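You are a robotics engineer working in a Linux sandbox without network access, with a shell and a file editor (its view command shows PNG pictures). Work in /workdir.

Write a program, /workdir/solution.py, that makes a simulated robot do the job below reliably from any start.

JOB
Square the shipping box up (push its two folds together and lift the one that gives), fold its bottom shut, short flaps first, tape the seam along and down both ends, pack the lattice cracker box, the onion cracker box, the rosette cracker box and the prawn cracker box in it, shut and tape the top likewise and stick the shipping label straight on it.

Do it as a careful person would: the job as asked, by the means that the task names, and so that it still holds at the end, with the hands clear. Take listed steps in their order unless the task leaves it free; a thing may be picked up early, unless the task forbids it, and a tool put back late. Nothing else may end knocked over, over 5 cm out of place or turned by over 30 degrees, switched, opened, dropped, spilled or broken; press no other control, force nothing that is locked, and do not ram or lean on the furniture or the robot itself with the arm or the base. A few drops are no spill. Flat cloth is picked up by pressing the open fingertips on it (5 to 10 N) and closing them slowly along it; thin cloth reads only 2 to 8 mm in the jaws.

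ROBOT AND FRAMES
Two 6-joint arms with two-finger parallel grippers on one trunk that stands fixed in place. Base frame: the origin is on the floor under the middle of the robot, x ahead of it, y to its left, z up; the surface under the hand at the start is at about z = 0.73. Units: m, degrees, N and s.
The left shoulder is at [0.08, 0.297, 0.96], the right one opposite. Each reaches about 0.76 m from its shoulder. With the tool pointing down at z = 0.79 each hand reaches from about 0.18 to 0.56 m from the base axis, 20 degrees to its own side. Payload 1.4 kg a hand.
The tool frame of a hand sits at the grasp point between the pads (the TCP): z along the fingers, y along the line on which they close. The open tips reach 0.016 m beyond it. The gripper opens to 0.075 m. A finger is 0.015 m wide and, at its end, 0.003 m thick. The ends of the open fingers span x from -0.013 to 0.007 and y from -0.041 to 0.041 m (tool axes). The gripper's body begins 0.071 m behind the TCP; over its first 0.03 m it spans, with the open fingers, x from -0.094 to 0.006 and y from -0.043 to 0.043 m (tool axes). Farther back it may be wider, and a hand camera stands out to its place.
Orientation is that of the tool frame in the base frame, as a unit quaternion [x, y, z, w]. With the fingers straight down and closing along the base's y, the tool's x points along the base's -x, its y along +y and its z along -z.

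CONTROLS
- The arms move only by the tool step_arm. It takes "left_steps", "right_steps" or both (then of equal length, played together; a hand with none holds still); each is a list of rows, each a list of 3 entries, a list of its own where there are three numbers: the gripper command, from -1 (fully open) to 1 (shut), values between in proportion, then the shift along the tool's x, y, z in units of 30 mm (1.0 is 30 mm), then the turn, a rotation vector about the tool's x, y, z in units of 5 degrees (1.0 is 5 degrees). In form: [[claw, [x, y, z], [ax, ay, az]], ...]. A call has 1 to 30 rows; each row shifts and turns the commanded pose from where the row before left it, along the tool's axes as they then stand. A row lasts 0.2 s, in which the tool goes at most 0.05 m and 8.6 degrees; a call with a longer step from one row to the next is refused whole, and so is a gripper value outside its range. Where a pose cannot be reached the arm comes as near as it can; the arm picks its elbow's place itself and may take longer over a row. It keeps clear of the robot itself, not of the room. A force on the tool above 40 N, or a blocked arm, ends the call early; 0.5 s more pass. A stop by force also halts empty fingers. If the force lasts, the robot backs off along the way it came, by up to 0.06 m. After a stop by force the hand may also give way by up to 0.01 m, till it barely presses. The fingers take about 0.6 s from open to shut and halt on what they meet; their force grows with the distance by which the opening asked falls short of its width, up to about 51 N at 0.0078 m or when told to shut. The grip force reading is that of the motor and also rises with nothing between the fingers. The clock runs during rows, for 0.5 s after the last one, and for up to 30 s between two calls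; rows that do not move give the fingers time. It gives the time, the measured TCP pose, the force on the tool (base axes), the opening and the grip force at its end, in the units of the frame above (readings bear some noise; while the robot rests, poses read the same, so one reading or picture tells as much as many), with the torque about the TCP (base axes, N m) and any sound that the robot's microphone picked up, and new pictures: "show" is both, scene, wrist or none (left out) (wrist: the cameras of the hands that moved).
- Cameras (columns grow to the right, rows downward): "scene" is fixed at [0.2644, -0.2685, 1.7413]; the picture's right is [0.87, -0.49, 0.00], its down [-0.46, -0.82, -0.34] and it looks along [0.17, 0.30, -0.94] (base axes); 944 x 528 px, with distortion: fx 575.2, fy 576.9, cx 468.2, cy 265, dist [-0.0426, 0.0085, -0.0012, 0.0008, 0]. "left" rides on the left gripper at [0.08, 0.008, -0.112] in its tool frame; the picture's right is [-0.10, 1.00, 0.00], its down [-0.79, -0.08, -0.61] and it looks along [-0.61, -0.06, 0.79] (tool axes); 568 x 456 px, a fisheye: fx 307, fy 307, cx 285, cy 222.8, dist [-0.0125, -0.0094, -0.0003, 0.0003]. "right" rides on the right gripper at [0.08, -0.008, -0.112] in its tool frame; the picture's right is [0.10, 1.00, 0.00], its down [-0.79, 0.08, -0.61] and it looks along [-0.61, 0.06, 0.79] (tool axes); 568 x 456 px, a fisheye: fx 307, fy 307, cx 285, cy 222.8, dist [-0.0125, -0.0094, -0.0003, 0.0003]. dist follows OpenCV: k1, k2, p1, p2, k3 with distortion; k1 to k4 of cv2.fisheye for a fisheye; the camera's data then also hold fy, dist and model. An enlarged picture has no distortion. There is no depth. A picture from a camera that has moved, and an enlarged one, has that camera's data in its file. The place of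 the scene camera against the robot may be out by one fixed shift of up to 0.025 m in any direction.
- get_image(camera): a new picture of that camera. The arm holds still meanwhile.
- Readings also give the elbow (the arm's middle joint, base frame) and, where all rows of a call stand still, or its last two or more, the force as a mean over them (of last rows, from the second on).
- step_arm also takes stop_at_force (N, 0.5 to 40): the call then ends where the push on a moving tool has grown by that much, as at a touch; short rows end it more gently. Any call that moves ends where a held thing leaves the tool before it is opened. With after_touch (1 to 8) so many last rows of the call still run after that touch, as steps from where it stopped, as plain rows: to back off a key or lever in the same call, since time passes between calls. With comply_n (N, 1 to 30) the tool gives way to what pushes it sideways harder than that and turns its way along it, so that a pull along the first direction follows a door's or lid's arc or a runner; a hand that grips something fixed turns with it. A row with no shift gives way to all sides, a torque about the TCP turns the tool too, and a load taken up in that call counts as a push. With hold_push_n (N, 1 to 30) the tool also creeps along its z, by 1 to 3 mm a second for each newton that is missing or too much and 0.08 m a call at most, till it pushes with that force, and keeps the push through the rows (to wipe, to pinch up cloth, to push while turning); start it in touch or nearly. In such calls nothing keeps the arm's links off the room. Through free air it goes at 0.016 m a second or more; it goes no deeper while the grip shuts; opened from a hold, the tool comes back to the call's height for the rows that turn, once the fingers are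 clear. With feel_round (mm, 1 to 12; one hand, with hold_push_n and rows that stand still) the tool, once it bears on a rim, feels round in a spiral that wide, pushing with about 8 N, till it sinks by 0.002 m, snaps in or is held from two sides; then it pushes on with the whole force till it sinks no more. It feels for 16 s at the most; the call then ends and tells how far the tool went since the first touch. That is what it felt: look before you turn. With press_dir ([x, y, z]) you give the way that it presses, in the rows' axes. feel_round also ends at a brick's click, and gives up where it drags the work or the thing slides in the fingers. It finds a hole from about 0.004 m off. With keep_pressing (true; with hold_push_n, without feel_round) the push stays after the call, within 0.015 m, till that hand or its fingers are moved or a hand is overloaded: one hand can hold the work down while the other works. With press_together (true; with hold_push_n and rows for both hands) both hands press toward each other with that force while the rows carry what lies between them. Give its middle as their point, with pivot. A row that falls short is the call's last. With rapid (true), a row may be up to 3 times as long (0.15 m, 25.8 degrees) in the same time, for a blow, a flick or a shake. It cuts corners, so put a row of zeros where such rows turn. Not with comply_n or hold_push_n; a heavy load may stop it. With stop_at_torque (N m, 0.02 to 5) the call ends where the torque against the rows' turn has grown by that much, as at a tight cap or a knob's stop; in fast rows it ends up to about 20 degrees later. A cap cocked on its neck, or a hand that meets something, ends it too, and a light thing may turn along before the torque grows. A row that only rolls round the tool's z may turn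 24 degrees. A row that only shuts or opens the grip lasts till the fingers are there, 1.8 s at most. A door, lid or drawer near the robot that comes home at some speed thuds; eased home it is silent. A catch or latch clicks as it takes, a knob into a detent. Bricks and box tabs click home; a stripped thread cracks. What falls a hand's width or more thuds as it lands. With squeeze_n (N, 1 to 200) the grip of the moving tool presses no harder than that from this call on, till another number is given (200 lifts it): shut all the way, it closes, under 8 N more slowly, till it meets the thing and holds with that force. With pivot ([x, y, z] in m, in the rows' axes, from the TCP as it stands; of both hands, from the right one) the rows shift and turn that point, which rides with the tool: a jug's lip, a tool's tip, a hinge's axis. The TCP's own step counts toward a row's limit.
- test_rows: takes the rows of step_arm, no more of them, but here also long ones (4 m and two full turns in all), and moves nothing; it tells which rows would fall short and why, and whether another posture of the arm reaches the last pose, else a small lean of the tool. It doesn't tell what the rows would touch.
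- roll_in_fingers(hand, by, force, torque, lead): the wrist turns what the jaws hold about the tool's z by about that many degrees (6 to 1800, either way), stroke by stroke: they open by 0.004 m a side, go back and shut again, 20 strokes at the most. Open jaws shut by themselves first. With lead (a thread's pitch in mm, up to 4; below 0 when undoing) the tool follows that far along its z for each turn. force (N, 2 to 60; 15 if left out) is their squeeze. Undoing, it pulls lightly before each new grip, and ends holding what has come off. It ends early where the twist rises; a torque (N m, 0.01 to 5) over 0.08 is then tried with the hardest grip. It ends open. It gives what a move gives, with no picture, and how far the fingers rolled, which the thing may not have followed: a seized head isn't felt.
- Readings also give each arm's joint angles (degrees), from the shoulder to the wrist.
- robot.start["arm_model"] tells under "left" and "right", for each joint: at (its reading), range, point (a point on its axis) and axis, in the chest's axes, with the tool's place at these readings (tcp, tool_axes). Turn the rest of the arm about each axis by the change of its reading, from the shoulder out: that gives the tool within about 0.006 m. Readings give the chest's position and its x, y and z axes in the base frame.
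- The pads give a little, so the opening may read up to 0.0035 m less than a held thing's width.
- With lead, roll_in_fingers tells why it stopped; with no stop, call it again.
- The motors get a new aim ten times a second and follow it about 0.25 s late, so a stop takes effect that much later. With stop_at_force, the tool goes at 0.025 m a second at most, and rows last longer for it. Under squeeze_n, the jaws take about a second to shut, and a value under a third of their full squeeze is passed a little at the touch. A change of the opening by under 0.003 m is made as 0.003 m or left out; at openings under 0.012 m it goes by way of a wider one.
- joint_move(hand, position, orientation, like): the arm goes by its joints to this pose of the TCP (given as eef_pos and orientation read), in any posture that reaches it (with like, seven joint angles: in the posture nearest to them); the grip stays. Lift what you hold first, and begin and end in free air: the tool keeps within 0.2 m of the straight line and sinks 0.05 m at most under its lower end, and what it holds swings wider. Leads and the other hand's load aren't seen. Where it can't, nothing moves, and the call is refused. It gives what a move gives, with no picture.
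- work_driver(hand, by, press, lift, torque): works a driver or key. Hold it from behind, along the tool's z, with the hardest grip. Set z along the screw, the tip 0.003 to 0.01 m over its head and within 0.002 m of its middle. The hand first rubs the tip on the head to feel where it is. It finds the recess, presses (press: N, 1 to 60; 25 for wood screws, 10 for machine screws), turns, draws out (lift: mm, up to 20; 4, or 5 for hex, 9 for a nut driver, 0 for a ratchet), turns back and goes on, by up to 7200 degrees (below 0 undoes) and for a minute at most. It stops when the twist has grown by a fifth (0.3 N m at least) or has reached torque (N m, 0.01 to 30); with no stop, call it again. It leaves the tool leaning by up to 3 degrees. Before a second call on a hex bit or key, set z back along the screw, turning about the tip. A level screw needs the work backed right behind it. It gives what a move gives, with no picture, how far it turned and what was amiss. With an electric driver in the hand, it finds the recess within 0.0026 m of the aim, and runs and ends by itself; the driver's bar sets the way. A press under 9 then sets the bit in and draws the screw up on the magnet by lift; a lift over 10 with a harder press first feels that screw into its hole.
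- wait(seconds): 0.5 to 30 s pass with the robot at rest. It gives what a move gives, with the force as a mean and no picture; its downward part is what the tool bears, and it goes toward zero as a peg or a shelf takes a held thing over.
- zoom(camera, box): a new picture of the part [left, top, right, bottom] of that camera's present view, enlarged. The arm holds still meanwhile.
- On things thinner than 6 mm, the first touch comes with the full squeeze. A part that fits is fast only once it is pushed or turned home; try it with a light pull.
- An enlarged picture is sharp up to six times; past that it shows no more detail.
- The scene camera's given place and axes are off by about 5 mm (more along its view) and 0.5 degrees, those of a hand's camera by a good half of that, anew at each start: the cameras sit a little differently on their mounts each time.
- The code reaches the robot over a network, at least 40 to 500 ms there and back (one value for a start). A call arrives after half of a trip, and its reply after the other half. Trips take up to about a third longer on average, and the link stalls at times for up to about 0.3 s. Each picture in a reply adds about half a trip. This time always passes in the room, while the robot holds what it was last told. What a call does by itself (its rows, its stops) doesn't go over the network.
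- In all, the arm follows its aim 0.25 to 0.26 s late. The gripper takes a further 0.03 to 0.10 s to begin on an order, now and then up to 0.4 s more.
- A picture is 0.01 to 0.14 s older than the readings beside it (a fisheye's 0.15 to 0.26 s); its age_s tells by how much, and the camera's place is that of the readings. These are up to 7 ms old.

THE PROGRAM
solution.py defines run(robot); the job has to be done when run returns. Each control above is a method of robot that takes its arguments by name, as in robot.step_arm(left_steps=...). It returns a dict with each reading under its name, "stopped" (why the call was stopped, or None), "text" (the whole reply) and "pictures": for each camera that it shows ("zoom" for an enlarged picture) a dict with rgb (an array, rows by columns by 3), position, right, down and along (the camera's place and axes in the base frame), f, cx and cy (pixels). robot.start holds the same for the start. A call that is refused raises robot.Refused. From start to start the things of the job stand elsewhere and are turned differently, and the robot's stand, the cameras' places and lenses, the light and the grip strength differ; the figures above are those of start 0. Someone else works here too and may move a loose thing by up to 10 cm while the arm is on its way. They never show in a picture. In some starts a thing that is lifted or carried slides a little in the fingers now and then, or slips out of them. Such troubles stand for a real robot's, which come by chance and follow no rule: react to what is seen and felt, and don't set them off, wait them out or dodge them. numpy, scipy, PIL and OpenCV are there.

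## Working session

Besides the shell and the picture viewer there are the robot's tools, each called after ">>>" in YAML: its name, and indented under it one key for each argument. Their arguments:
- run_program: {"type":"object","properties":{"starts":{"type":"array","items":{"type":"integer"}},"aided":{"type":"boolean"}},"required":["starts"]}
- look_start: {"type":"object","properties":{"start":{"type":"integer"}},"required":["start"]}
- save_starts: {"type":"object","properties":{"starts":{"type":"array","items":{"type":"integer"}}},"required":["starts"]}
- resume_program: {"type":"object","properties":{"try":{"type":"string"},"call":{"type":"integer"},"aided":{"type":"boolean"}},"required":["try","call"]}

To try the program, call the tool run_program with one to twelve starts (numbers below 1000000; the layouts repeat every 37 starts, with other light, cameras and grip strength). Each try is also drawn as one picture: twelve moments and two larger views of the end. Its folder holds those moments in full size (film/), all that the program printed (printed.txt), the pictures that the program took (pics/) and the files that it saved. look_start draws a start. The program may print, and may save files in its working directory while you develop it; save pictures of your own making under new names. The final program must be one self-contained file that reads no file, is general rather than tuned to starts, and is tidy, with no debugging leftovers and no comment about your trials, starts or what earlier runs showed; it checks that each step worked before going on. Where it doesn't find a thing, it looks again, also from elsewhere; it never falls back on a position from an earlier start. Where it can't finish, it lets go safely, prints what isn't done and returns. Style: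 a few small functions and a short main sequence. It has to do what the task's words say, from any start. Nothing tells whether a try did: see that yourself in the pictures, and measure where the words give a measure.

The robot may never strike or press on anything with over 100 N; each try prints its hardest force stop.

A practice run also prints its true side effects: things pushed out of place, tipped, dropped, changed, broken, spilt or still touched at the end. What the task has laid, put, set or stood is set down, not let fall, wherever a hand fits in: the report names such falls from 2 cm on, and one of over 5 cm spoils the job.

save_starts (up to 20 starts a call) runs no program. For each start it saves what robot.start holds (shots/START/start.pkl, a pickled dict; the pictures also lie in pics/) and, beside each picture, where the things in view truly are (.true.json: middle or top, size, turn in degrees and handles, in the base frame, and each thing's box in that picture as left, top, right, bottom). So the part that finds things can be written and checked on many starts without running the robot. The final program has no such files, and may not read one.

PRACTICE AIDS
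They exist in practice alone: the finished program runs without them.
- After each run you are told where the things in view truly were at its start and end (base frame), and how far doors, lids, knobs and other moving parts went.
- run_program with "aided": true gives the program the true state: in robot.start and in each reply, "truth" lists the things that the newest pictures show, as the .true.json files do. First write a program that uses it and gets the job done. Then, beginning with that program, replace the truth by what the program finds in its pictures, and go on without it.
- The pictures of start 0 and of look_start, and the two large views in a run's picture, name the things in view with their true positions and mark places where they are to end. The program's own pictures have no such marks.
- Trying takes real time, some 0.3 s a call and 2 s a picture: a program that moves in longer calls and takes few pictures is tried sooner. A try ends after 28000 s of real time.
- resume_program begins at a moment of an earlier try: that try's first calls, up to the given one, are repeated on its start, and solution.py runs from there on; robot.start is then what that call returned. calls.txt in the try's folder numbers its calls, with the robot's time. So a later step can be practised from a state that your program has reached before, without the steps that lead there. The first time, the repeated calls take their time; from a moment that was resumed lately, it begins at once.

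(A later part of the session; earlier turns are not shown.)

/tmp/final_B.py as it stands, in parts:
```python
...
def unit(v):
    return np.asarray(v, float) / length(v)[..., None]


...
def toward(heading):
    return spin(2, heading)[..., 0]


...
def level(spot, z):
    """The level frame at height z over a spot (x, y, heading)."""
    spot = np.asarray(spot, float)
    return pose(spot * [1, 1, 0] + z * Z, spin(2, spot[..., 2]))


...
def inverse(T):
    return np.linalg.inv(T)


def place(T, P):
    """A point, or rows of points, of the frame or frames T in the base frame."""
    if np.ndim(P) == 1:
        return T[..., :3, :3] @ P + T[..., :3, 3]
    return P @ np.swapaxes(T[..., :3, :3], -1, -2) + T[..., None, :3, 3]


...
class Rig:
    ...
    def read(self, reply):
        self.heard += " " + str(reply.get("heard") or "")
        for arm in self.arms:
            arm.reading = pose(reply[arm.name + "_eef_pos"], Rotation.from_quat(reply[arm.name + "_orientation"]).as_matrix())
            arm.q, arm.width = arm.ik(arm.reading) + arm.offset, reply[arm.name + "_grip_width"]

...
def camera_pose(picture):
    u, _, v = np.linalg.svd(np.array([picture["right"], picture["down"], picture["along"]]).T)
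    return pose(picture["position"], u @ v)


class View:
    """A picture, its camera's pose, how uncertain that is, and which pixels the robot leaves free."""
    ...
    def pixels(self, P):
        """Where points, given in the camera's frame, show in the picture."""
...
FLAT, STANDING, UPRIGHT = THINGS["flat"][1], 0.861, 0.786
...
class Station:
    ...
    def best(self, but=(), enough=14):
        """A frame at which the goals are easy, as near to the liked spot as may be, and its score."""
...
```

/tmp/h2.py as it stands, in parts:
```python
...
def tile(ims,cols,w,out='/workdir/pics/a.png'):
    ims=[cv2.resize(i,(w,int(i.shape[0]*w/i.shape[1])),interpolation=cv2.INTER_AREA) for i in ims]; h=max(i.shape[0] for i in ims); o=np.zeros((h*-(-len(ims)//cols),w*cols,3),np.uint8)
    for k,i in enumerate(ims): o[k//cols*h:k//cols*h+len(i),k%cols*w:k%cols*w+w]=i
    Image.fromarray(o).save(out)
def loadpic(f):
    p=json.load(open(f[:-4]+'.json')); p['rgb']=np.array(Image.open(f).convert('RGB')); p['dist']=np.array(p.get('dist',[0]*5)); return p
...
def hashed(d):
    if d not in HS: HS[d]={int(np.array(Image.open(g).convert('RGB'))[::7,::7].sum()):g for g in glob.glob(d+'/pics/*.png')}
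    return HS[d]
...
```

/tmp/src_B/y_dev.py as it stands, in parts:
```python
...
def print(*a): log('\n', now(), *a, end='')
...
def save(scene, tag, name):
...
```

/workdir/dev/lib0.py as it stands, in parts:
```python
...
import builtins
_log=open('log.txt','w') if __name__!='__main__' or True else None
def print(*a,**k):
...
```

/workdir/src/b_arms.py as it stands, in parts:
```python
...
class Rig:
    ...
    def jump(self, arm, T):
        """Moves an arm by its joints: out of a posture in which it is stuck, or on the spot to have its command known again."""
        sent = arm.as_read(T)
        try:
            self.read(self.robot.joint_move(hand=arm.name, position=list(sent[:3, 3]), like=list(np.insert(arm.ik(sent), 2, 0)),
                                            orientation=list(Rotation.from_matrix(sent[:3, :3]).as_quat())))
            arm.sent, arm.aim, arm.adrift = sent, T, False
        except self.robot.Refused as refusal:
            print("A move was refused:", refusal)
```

View /workdir/pics/ends151.png

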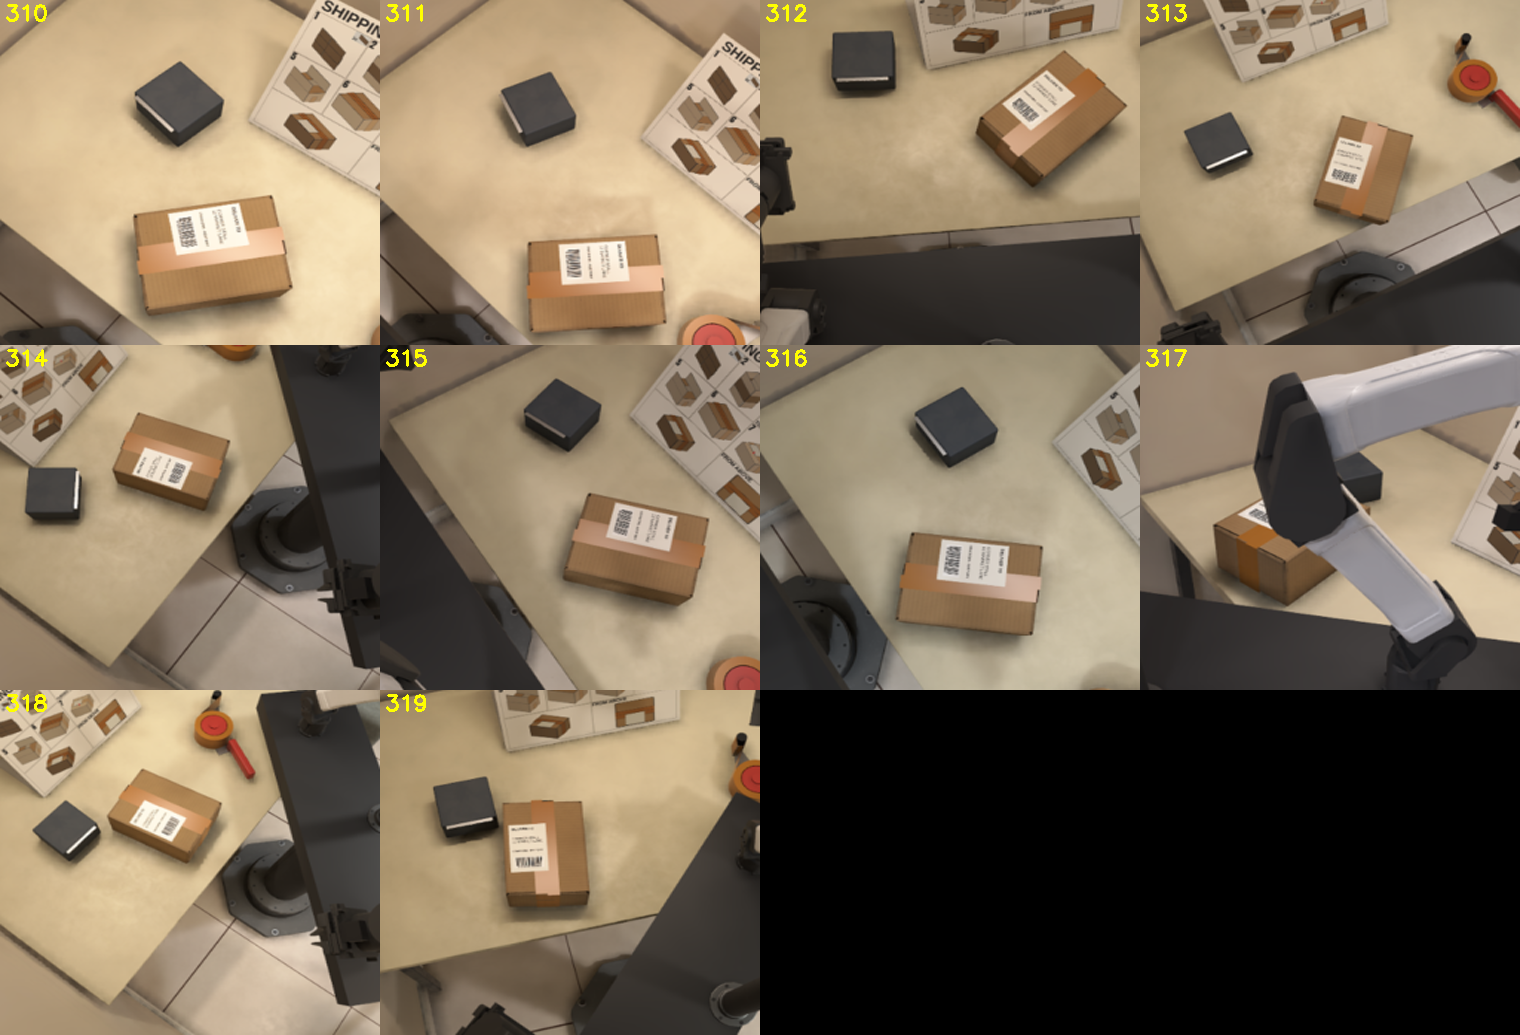

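```bash
cd /workdir && cat > /tmp/e3.py <<'E'
exec(open('/tmp/h2.py').read())
END={310:(0.532,-0.055,-42),311:(0.523,-0.062,-41),312:(0.49,-0.111,-52),313:(0.381,-0.16,137),314:(0.496,-0.042,-29),315:(0.512,-0.081,-48),316:(0.491,-0.068,-40),317:(0.48,0.0,-28),318:(0.516,-0.048,-36),319:(0.502,-0.074,-55)}
def pics(d): return sorted((int(f.split('/')[-1].split('_')[0]),f.split('_')[-1][:-4]) for f in glob.glob(d+'/pics/*.png'))
def after_tapings(d):
    P=pics(d); out=[]
    for i in range(1,len(P)-3):
        if P[i][1]=='right' and P[i][0]-P[i-1][0]>28 and P[i-1][1]=='right' and P[i+1][1]=='scene': out.append([p for p in P[i+1:i+4]])
    return out
def wall(d,n,c,T,side):
    p=loadpic('%s/pics/%03d_%s.png'%(d,n,c)); v=View(p,camera_pose(p),(1,1),0.)
    ys,zs=np.meshgrid(np.linspace(-0.11,0.11,330)*side,np.linspace(0.1,-0.08,270)); Q=place(T,np.c_[np.full(ys.size,0.112*side),ys.ravel(),zs.ravel()])
    uv=v.pixels(place(inverse(v.T),Q)).astype(np.float32).reshape(270,330,2); im=cv2.remap(p['rgb'],uv,None,cv2.INTER_CUBIC)
    return np.ascontiguousarray(np.clip(im*(125/max(np.median(im[90:200,100:230,0]),20)),0,255).astype(np.uint8))
if __name__=='__main__':
    ims=[]
    for s,(x,y,h) in END.items():
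        d='/workdir/runs/151_start%d'%s; A=after_tapings(d); print(s,[a[0][0] for a in A])
        T=level((*(np.array([x,y])-0.081*toward(h+90)[:2]),h if h<90 else h-180),UPRIGHT)
        for n,c in A[-1][1:]:
            if c=='scene': continue
            im=wall(d,n,c,T,-1 if c=='left' else 1); cv2.putText(im,'%d %s'%(s,c),(4,18),0,0.6,(255,255,0),2); ims.append(im)
    tile(ims,6,280)
E
python3 /tmp/e3.py
```

```text
310 [385, 761]
311 [397, 771]
312 [396, 782]
313 [386, 824]
314 [436, 817]
315 [422, 512, 938]
316 [373, 786]
317 [435, 814]
318 [461, 944]
319 [555, 633, 719, 1110]
```

View /workdir/pics/a.png

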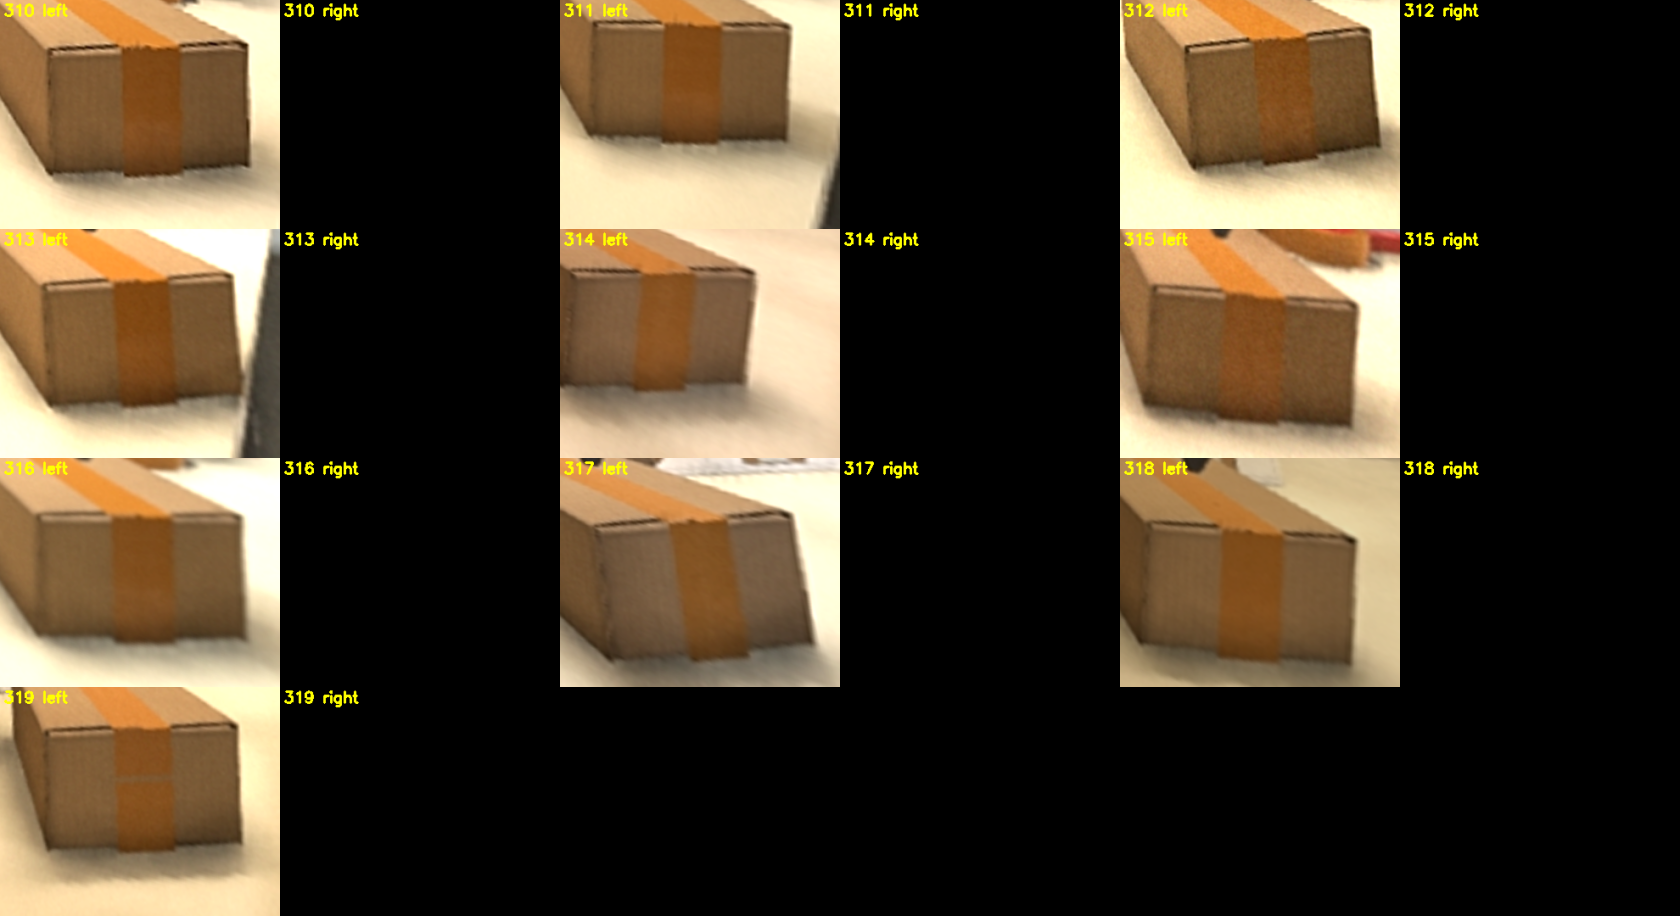

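```bash
cd /workdir && cat > /tmp/e4.py <<'E'
exec(open('/tmp/e3.py').read().rsplit("if __name__",1)[0])
ims=[]
for s in END:
    d='/workdir/runs/151_start%d'%s; n,c=after_tapings(d)[-1][-1]
    p=loadpic('%s/pics/%03d_%s.png'%(d,n,c)); im=np.ascontiguousarray(p['rgb'][:340,70:500]); cv2.putText(im,'%d %s'%(s,c),(4,18),0,0.6,(255,255,0),2); ims.append(im)
    print(s,n,np.round(p['position'],2),np.round(p['along'],2))
tile(ims,4,420)
E
python3 /tmp/e4.py
```

```text
310 763 [ 0.52 -0.54  0.94] [-0.41 -0.33 -0.85]
311 773 [ 0.5  -0.52  0.93] [-0.47 -0.31 -0.83]
312 784 [ 0.43 -0.55  0.94] [-0.46 -0.31 -0.83]
313 826 [ 0.51 -0.58  0.94] [-0.4  -0.37 -0.84]
314 819 [ 0.13 -0.58  0.94] [-0.5   0.12 -0.86]
315 940 [ 0.42 -0.58  0.94] [-0.44 -0.32 -0.84]
316 788 [ 0.45 -0.57  0.94] [-0.32 -0.41 -0.85]
317 816 [ 0.11 -0.72  0.93] [-0.53  0.23 -0.82]
318 946 [ 0.13 -0.6   0.94] [-0.46  0.22 -0.86]
319 1112 [ 0.11 -0.73  0.94] [-0.55  0.12 -0.83]
```

View /workdir/pics/a.png

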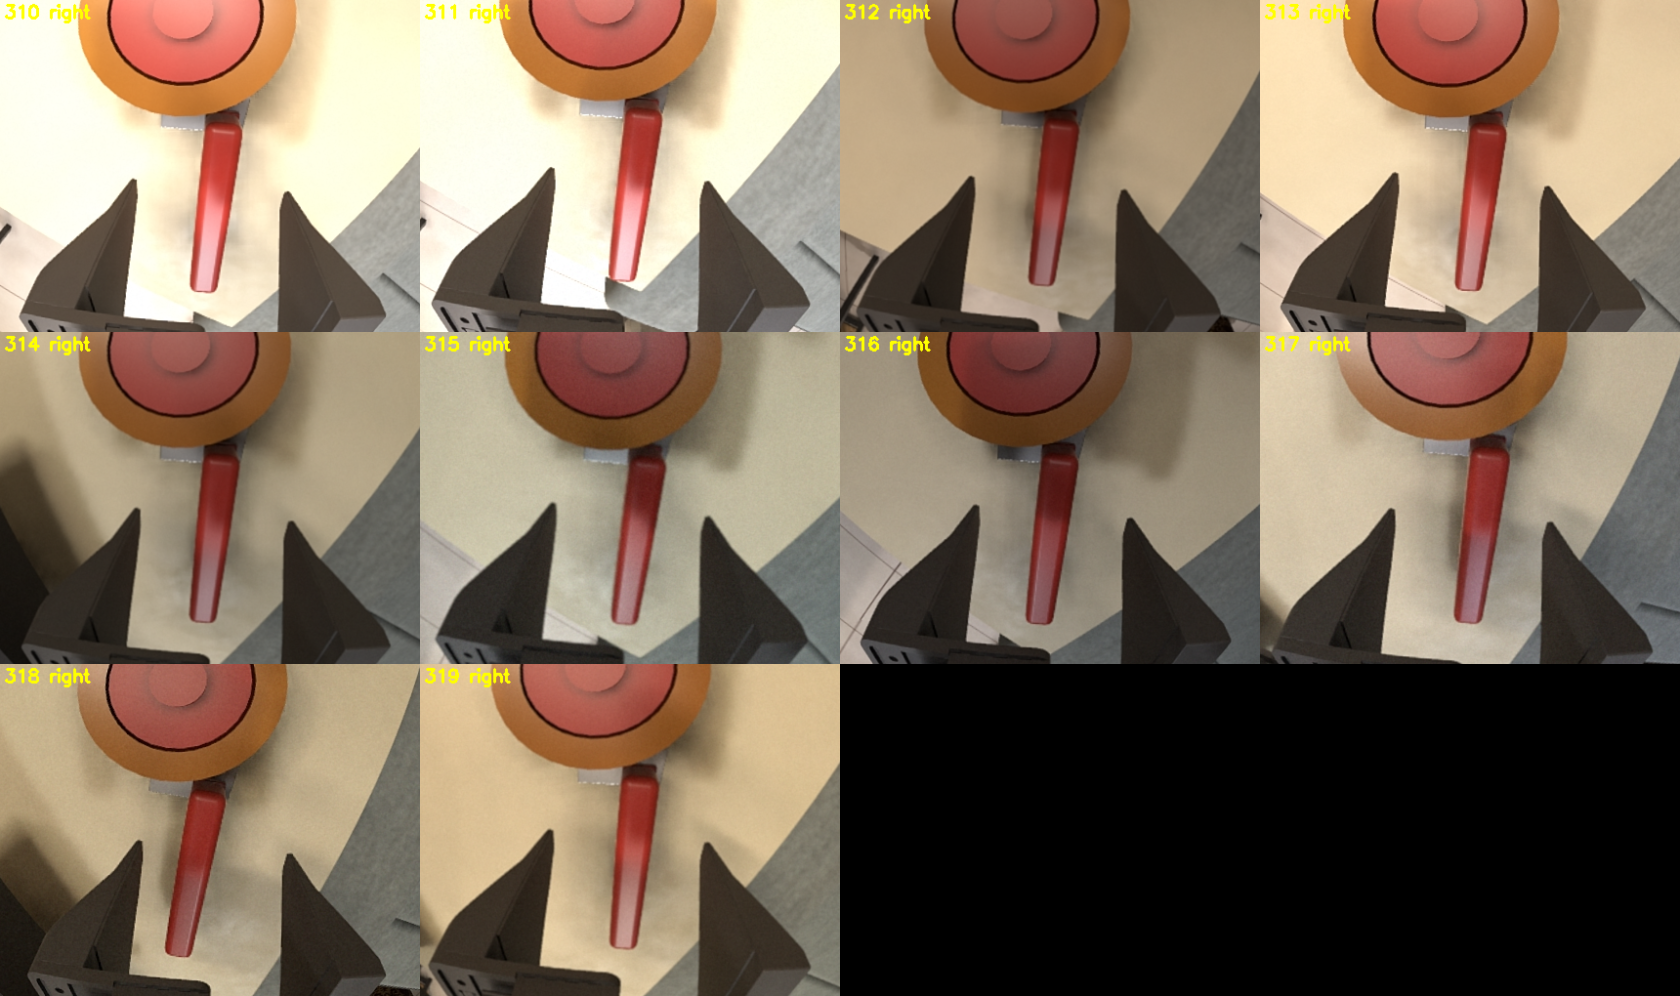

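```bash
cd /workdir && cat > /tmp/e5.py <<'E'
exec(open('/tmp/e3.py').read().rsplit("if __name__",1)[0])
ims=[]
for s,(x,y,h) in END.items():
    d='/workdir/runs/151_start%d'%s; A=after_tapings(d); n0=A[-1][-1][0]
    T=level((*(np.array([x,y])-0.081*toward(h+90)[:2]),h if h<90 else h-180),UPRIGHT)
    n=[n for n,c in pics(d) if c=='right' and n>n0][0]
    im=wall(d,n,'right',T,1); cv2.putText(im,'%d right'%s,(4,18),0,0.6,(255,255,0),2); ims.append(im)
tile(ims,5,320,'/workdir/pics/right151.png')
ims=[]
for s in END:
    d='/workdir/runs/151_start%d'%s; A=after_tapings(d); lo,hi=A[-2][0][0],A[-1][0][0]; best=None
    # the scene picture in which most cracker colour lies within the box, among the last ones before the top is shut
    S=[n for n,c in pics(d) if c=='scene' and lo<n<hi]
    n=S[-10]; p=loadpic('%s/pics/%03d_scene.png'%(d,n)); v=View(p,camera_pose(p),(1,1),0.)
    u,w=v.pixels(place(inverse(v.T),np.array([[0.44,-0.03,0.8]])))[0].astype(int)
    im=np.ascontiguousarray(cv2.resize(p['rgb'][max(w-120,0):w+120,max(u-130,0):u+130],(390,360),interpolation=cv2.INTER_CUBIC)); cv2.putText(im,'%d #%d'%(s,n),(4,18),0,0.6,(255,255,0),2); ims.append(im)
tile(ims,5,330,'/workdir/pics/packed151.png')
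E
python3 /tmp/e5.py
```

```text
(no output)
```

View /workdir/pics/right151.png

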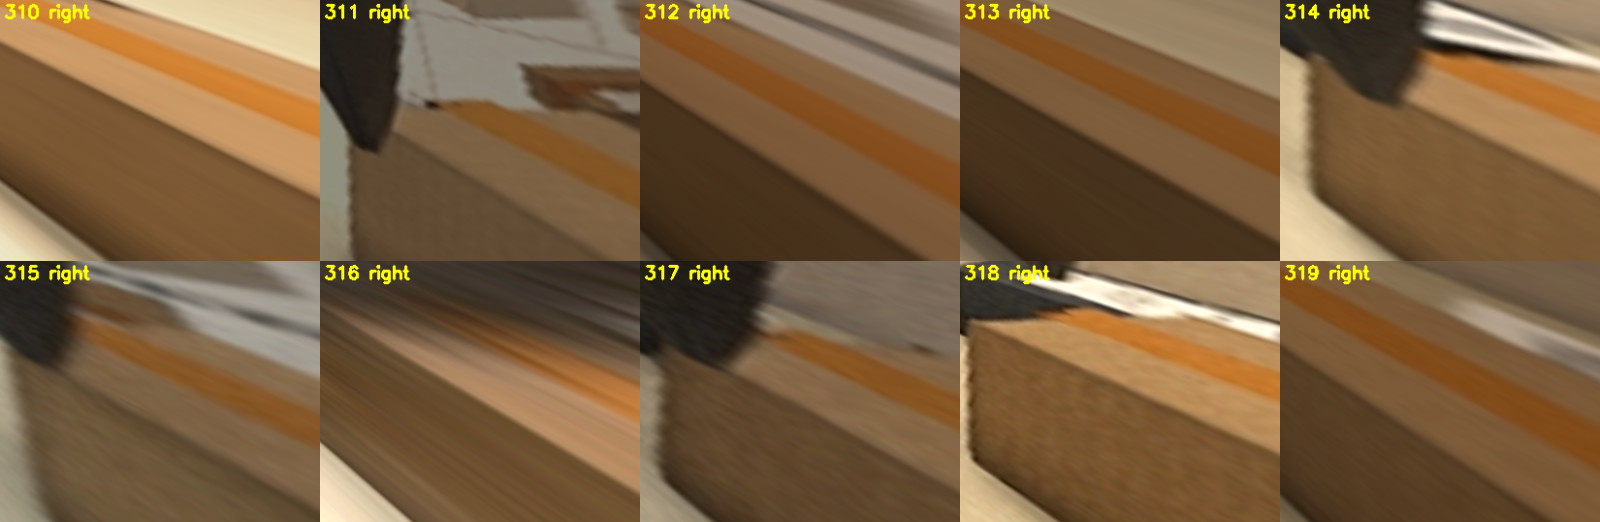

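View /workdir/pics/packed151.png

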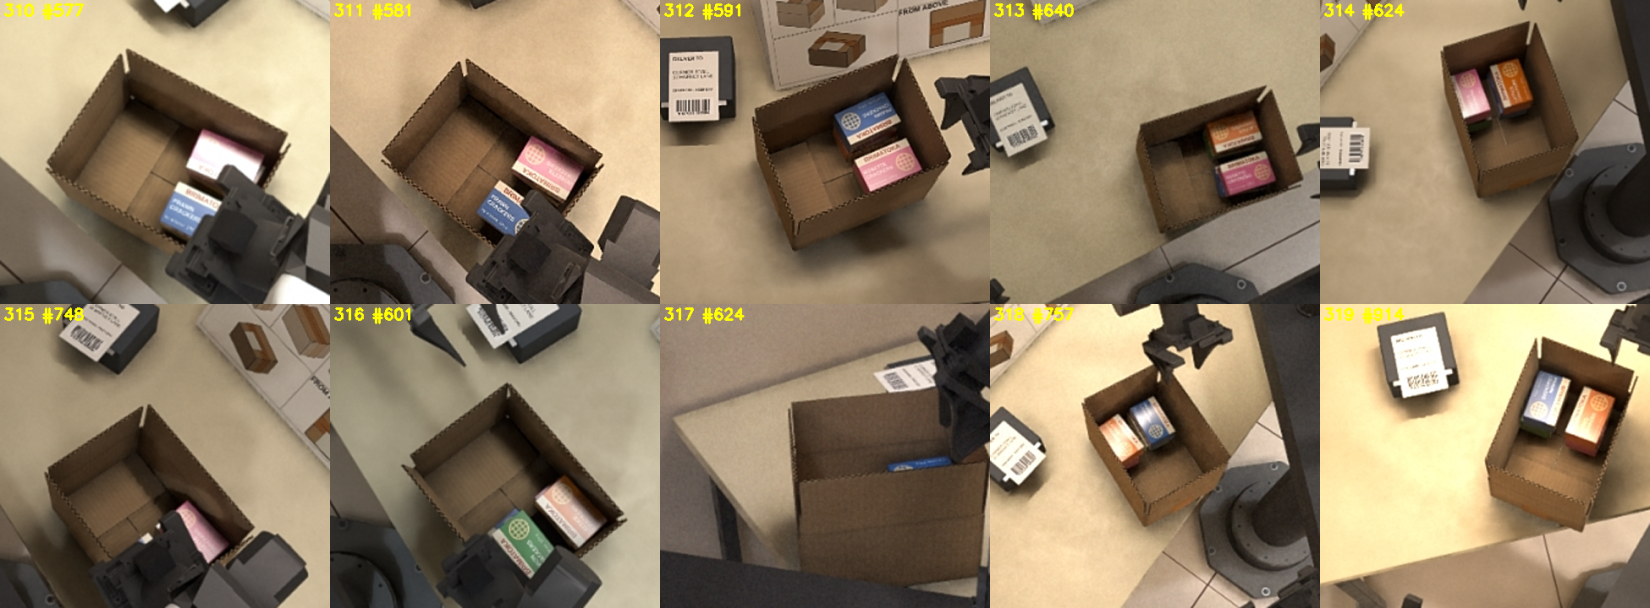

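```bash
cd /workdir && cat > /tmp/e6.py <<'E'
exec(open('/tmp/e3.py').read().rsplit("if __name__",1)[0])
ims=[]
for s,(x,y,h) in END.items():
    d='/workdir/runs/151_start%d'%s; A=after_tapings(d); n0=A[-1][0][0]
    T=level((*(np.array([x,y])-0.081*toward(h+90)[:2]),h if h<90 else h-180),UPRIGHT); c0=place(T,0.112*X); best=[]
    for n,c in pics(d):
        if n<n0-12: continue
        p=loadpic('%s/pics/%03d_%s.png'%(d,n,c)); C=camera_pose(p); e=C[:3,3]-c0; v=View(p,C,(1,1),0.); q=place(inverse(C),c0[None]); uv=v.pixels(q)[0]
        if q[0,2]>0 and (uv>25).all() and (uv<v.size-25).all(): best.append((unit(e)@T[:3,0],n,c))
    f,n,c=max(best); im=wall(d,n,c,T,1); cv2.putText(im,'%d %s %.2f'%(s,c,f),(4,18),0,0.6,(255,255,0),2); ims.append(im)
tile(ims,5,320,'/workdir/pics/right151.png')
ims=[]
for s in END:
    d='/workdir/runs/151_start%d'%s; A=after_tapings(d); n0=A[-2][-1][0]
    n=[n for n,c in pics(d) if c=='left' and n>n0][0]
    p=loadpic('%s/pics/%03d_left.png'%(d,n)); im=np.ascontiguousarray(p['rgb'][:260,130:450]); cv2.putText(im,'%d bottom'%s,(4,18),0,0.6,(255,255,0),2); ims.append(im)
tile(ims,5,320,'/workdir/pics/bottom151.png')
a,b=[np.array(Image.open('/workdir/pics/%s151.png'%k)) for k in ('right','bottom')]
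Image.fromarray(np.vstack([a,b])).save('/workdir/pics/a.png')
E
python3 /tmp/e6.py
```

```text
(no output)
```

View /workdir/pics/a.png

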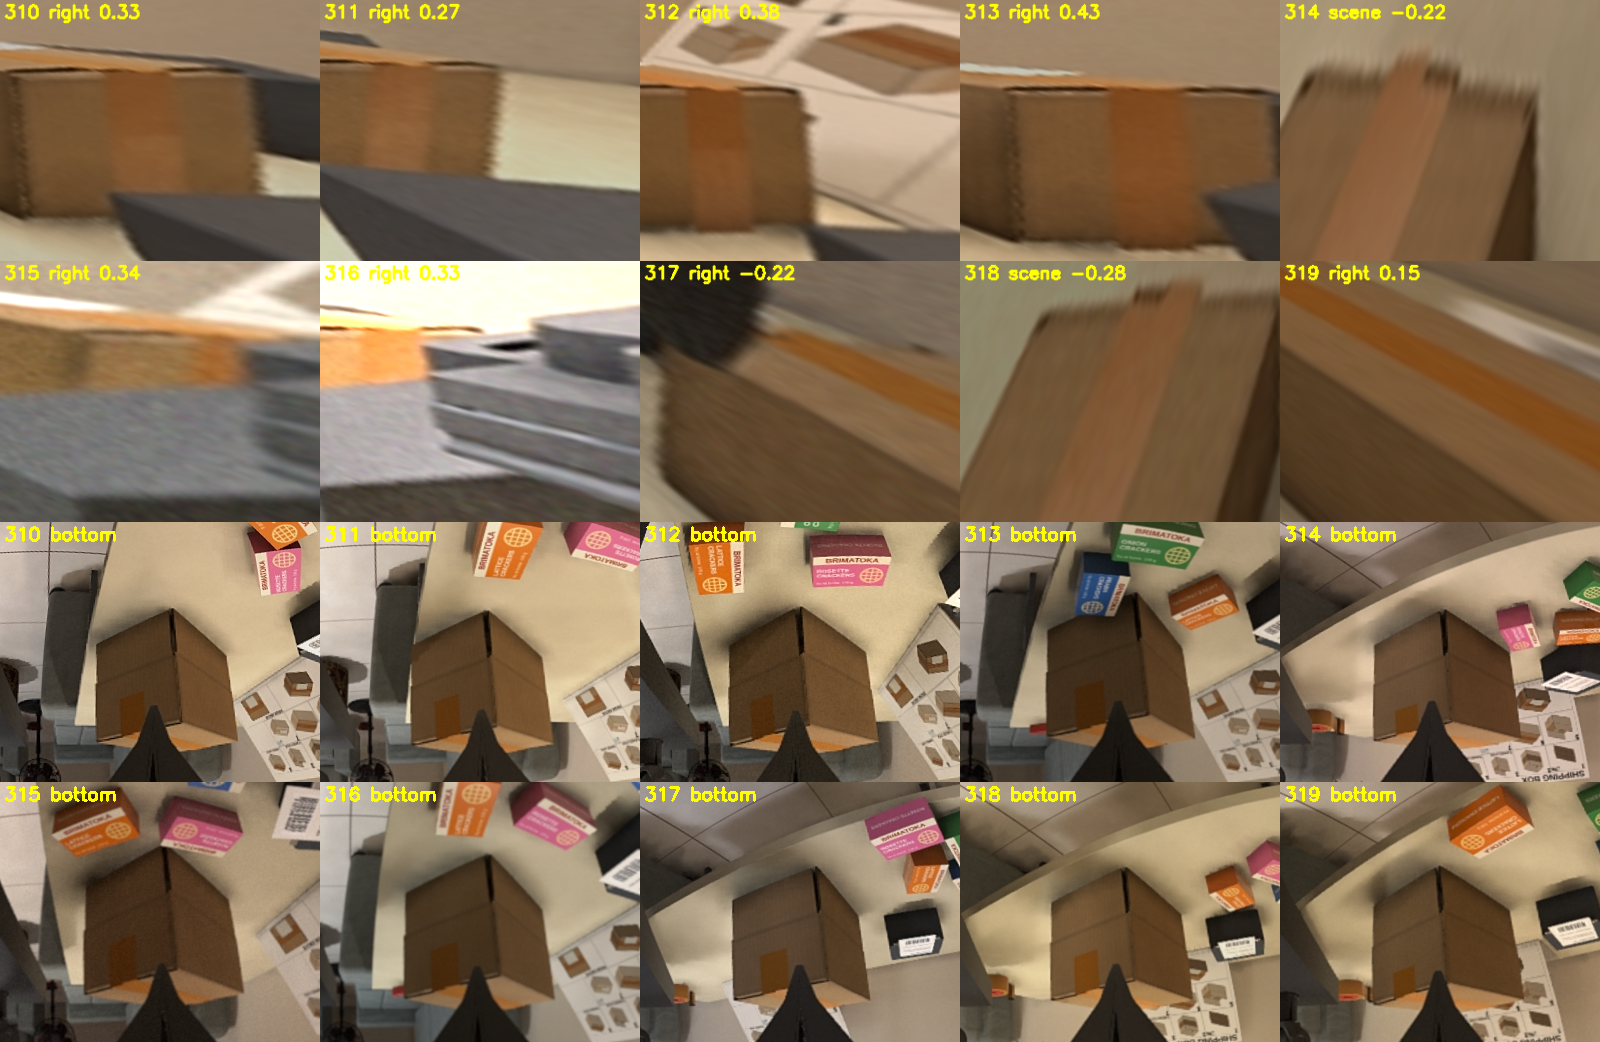

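```bash
cd /workdir && for x in "315 375 440" "319 470 650" "313 130 300"; do set -- $x; ls runs/151_start$1/pics | grep png | sort -n | sed 's/.png//' | awk -F_ -v a=$2 -v b=$3 '$1>=a&&$1<=b{printf "%s%s ",$1,substr($2,1,1)}'; echo; done; cat /tmp/m2.py; sed -n '395,424p' runs/151_start315/calls.txt | tr '\n' ';' | sed 's/ s step_arm//g'
```

```text
413r 422s 423l 424r 427s 428l 429r 430s 431l 432r 439s 440l 
474r 478r 545r 555s 556l 557r 560s 561l 562r 563s 564l 565r 573s 574l 575r 579s 580r 586r 590r 625r 633s 634l 635r 638s 639l 640r 641s 642l 643r 650s 
130s 131l 132r 149s 150l 151r 153s 154l 155r 167s 168l 169r 179s 180l 181r 190s 191l 192r 201s 202l 203r 205s 206l 207r 223s 224l 225r 233s 234l 235r 237s 238l 239r 250s 251l 252r 259s 260l 261r 290s 291l 292r 
import sys,glob
from PIL import Image
fs=['/workdir/runs/148_start%s/pics/%s.png'%tuple(a.split(':')) for a in sys.argv[2:]]
ims=[Image.open(f).convert('RGB') for f in fs]
W=int(sys.argv[1]); w,h=568,456
out=Image.new('RGB',(W*w,((len(ims)+W-1)//W)*h))
for i,im in enumerate(ims):
    if im.size[0]>600: im=im.crop((376,72,944,528))
    out.paste(im,((i%W)*w,(i//W)*h))
out.save('/workdir/pics/a.png')
395 590.3;396 590.4 s get_image;397 590.6 s get_image;398 590.8 s get_image;399 598.0;400 599.9;401 600.0 s get_image;402 600.2 s get_image;403 600.4 s get_image;404 608.5 s get_image;405 608.7 s get_image;406 608.9 s get_image;407 616.0;408 617.4;409 618.2;410 619.2;411 621.3;412 622.1;413 622.2 s get_image;414 622.4 s get_image;415 622.6 s get_image;416 630.0;417 631.8;418 633.0;419 633.1 s get_image;420 633.3 s get_image;421 633.5 s get_image;422 635.5;423 637.2;424 639.2;
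```

```bash
cd /workdir && cat > /tmp/m3.py <<'E'
import sys
from PIL import Image, ImageDraw
W=int(sys.argv[1]); w,h=340,273; A=sys.argv[2:]
out=Image.new('RGB',(W*w,((len(A)+W-1)//W)*h))
for i,a in enumerate(A):
    s,n=a.split(':'); c=dict(s='scene',l='left',r='right')[n[-1]]
    im=Image.open('/workdir/runs/%s_start%s/pics/%03d_%s.png'%(__import__('os').environ.get('R','151'),s,int(n[:-1]),c)).convert('RGB')
    if c=='scene': im=im.crop((260,90,740,475))
    im=im.resize((w,h)); ImageDraw.Draw(im).text((4,4),a,fill=(255,255,0)); out.paste(im,((i%W)*w,(i//W)*h))
out.save('/workdir/pics/a.png')
E
python3 /tmp/m3.py 5 315:413r 315:427s 315:428l 315:429r 315:430s 319:478r 319:555s 319:560s 319:561l 319:562r 319:590r 319:633s 319:638s 319:639l 319:640r 313:149s 313:167s 313:190s 313:223s 313:259s; for s in 315 319; do ls runs/151_start$s/pics | grep png | sort -n | sed 's/.png//' | awk -F_ '$1>=340&&$1<=480{printf "%s%s ",$1,substr($2,1,1)}'; echo; done
```

```text
341s 342l 343r 347s 348l 349r 355r 358r 413r 422s 423l 424r 427s 428l 429r 430s 431l 432r 439s 440l 441r 445s 446l 447r 452r 455r 
340l 341r 356s 357l 358r 365s 366l 367r 368s 369l 370r 372s 373l 374r 376r 378r 380s 392s 393l 394r 396s 397l 408s 409l 410r 426s 427l 428r 441s 442l 443r 446s 447l 448r 453r 460s 461l 462r 466s 467l 468r 474r 478r 
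```

View /workdir/pics/a.png

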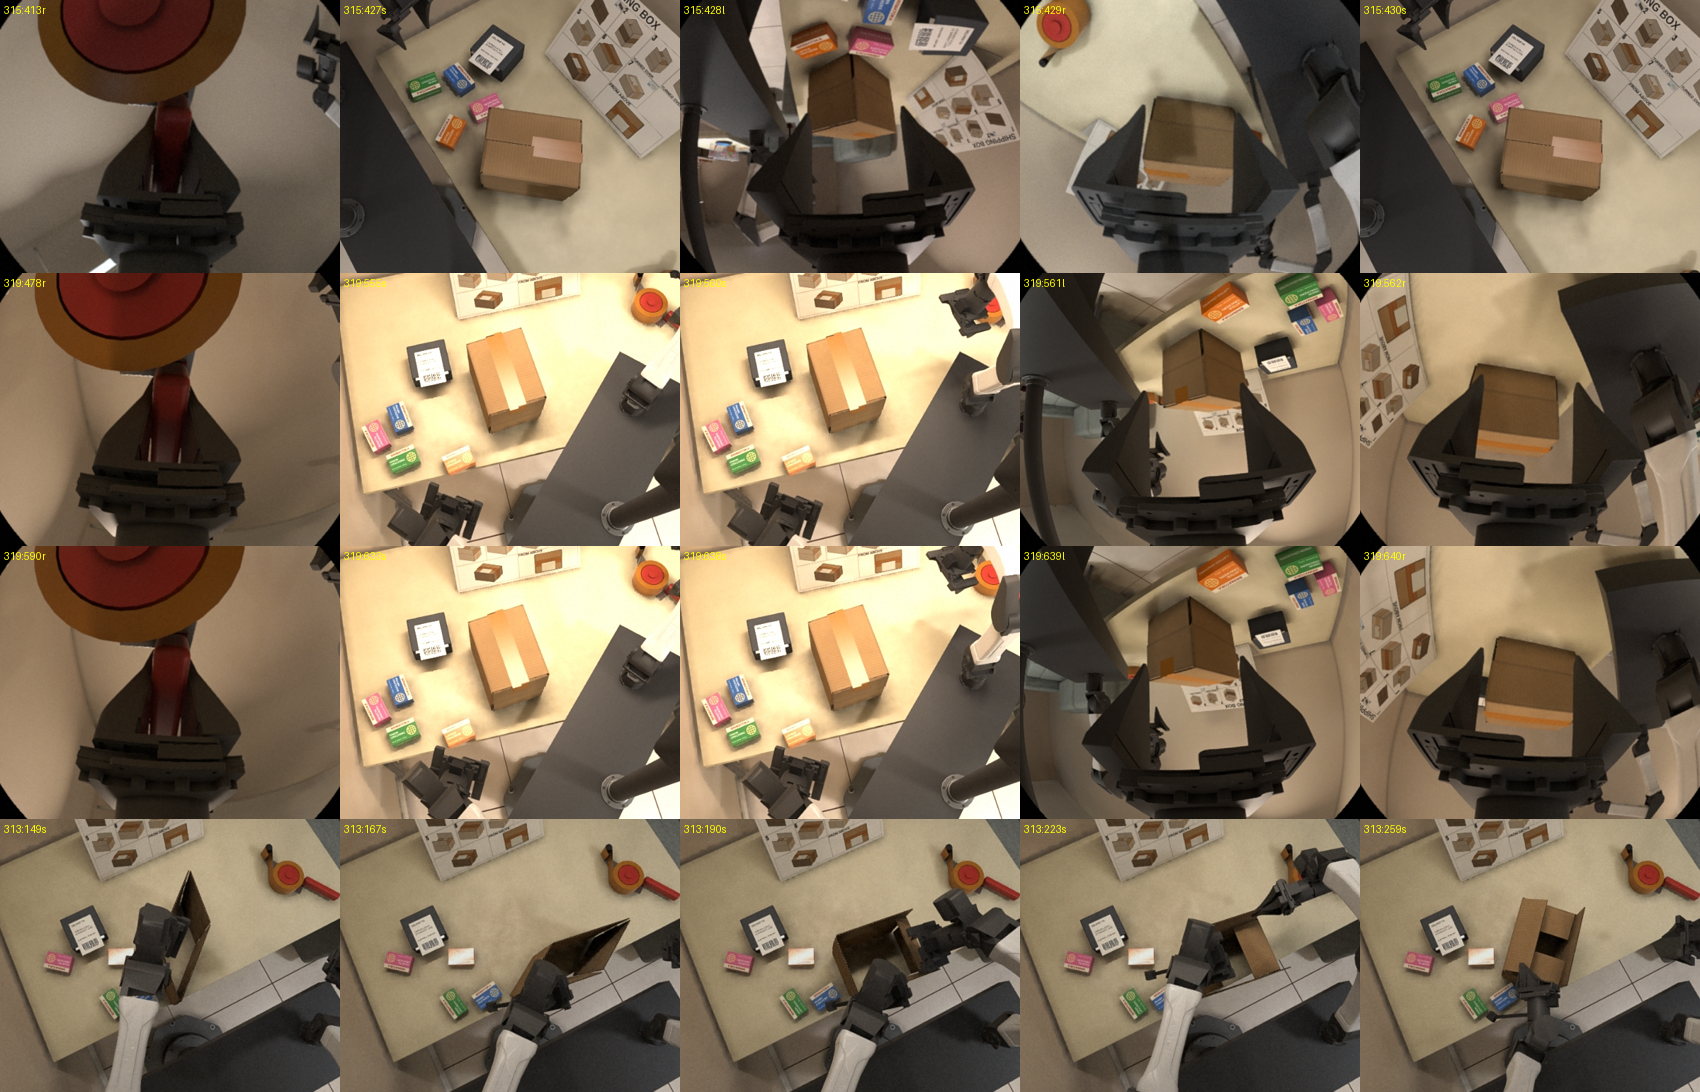

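```bash
cd /workdir && for s in 313 316; do ls runs/151_start$s/pics | grep png | sort -n | sed 's/.png//' | awk -F_ '($1<=150||($1>=380&&$1<=480))&&$2=="scene"{printf "%s%s ",$1,substr($2,1,1)}'; echo; done; cat src/i_flip.py | sed -n 1,70p; A=$(ls runs/151_start313/pics | grep scene.png | sort -n | awk -F_ '($1>=60&&$1<=135)||($1>=388&&$1<=460){printf "313:%ss ",$1}'); python3 /tmp/m3.py 5 $A
```

```text
000s 008s 016s 025s 033s 039s 048s 057s 066s 068s 072s 089s 094s 101s 104s 107s 111s 125s 130s 149s 386s 391s 396s 404s 408s 412s 416s 421s 429s 433s 437s 442s 459s 463s 479s 
000s 008s 016s 024s 032s 038s 047s 056s 065s 067s 071s 087s 092s 099s 102s 106s 122s 129s 145s 149s 383s 391s 395s 399s 404s 412s 416s 420s 424s 430s 448s 452s 467s 472s 477s 


# ---------------------------------------------------------------- turning over

TURNED = pose((-0.024, 0, UPRIGHT - STANDING))
ON_END = pose((-0.03, 0, -0.017), spin(1, -90))


def turning_station(box):
    goals = [(arm, shifted(clamps(arm.side)[[0, 3, 7]], gap * arm.side * Y)) for arm in box.rig.arms for gap in (-0.015, 0.03)]
    return Station(box.scene, STANDING, (0.42, -0.12, -15), range(-18, 19, 6), goals, grid((-0.17, 0, 0.15), (-0.08, 0, 0.08), [0]))


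def roll_over(box):
    """Lifts the box between two fingertips, rolls it over its right end and sets it down on its bottom."""
    scene, rig = box.scene, box.rig
    slide(box, turning_station(box), LID_POINTS)
    ways = {}
    for arm in rig.arms:
        T = clamps(arm.side)
        score = [arm.ease(box.T, goal, scene.blocks("box"), 0, TABLE) for goal in ((T, -9 * arm.side * Y), shifted(T[[0, -1]], 0.03 * arm.side * Y))]
        ways[arm] = T[:, np.vstack(score).min(0).argmax()]

    def hands(stage, gap=0., force=0.):
        return {arm: (shifted(way[stage], gap * arm.side * Y), -force * arm.side * Y) for arm, way in ways.items()}

    for _ in range(3):
        for arm, (T, _) in hands(0, 0.035).items():
            scene.transit(arm, box.T @ T, 0)
        if box.look(0.015, 1, 1) < 0.02:
            break
    rig.settle(hands(0, 0.015), box.T)
    rig.go(hands(0, 0, 3), box.T, 0.6, touching=rig.arms, speed=0.008)
    for stage in range(8):
        rig.go(hands(stage, 0, 9), box.T, 0.6, touching=rig.arms, speed=0.012, turn=5)
        if length(rig.left.pose[:3, 3] - rig.right.pose[:3, 3]) < 0.17:
            break
    rig.go(hands(stage), box.T, speed=0.01)
    rig.go(hands(stage, 0.035), box.T, speed=0.015)
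    others = [dict(BOTTOM_UP, T=box.T), dict(T=box.T @ ON_END)]
    others += [dict(T=level(spot_of(box.T) + (0, 0, turn), 0) @ RESTS[2]) for turn in (0, 180)]
    vars(box).update(TOP_UP, T=box.T @ TURNED)
    for arm in rig.arms:
        scene.watch(arm, box.T)
    box.look(0.03, 1, 2, others)


def turn_over(box):
    """Ends with the box carried by a flap, which also rights it if it lies, to where it is packed."""
    if box.empty:
        roll_over(box)
    check(not box.empty, "the box did not turn over")
    goal, blocks = packing_station(box).best()[0], box.scene.blocks("box")

    def ease(plan):
        T, arm, wall = plan
        return min(12, *arm.ease(np.array([blend(T, goal, share) for share in (0, 0.5, 1)]), flap_grip(arm.side, 0, wall), blocks))

    box.T, arm, wall = max(itertools.product([box.T @ HALF_TURN] * (not box.packed) + [box.T], box.rig.arms, (-1, 1)), key=ease)
    box.take(arm, wall, lambda side, angle: flap_grip(side, angle, wall))
    box.carry(goal, 0.03 if box.lying else 0.006)
    box.leave(arm)
    box.scene.watch(box.rig.right, goal)
    box.look(0.02, 1)
```

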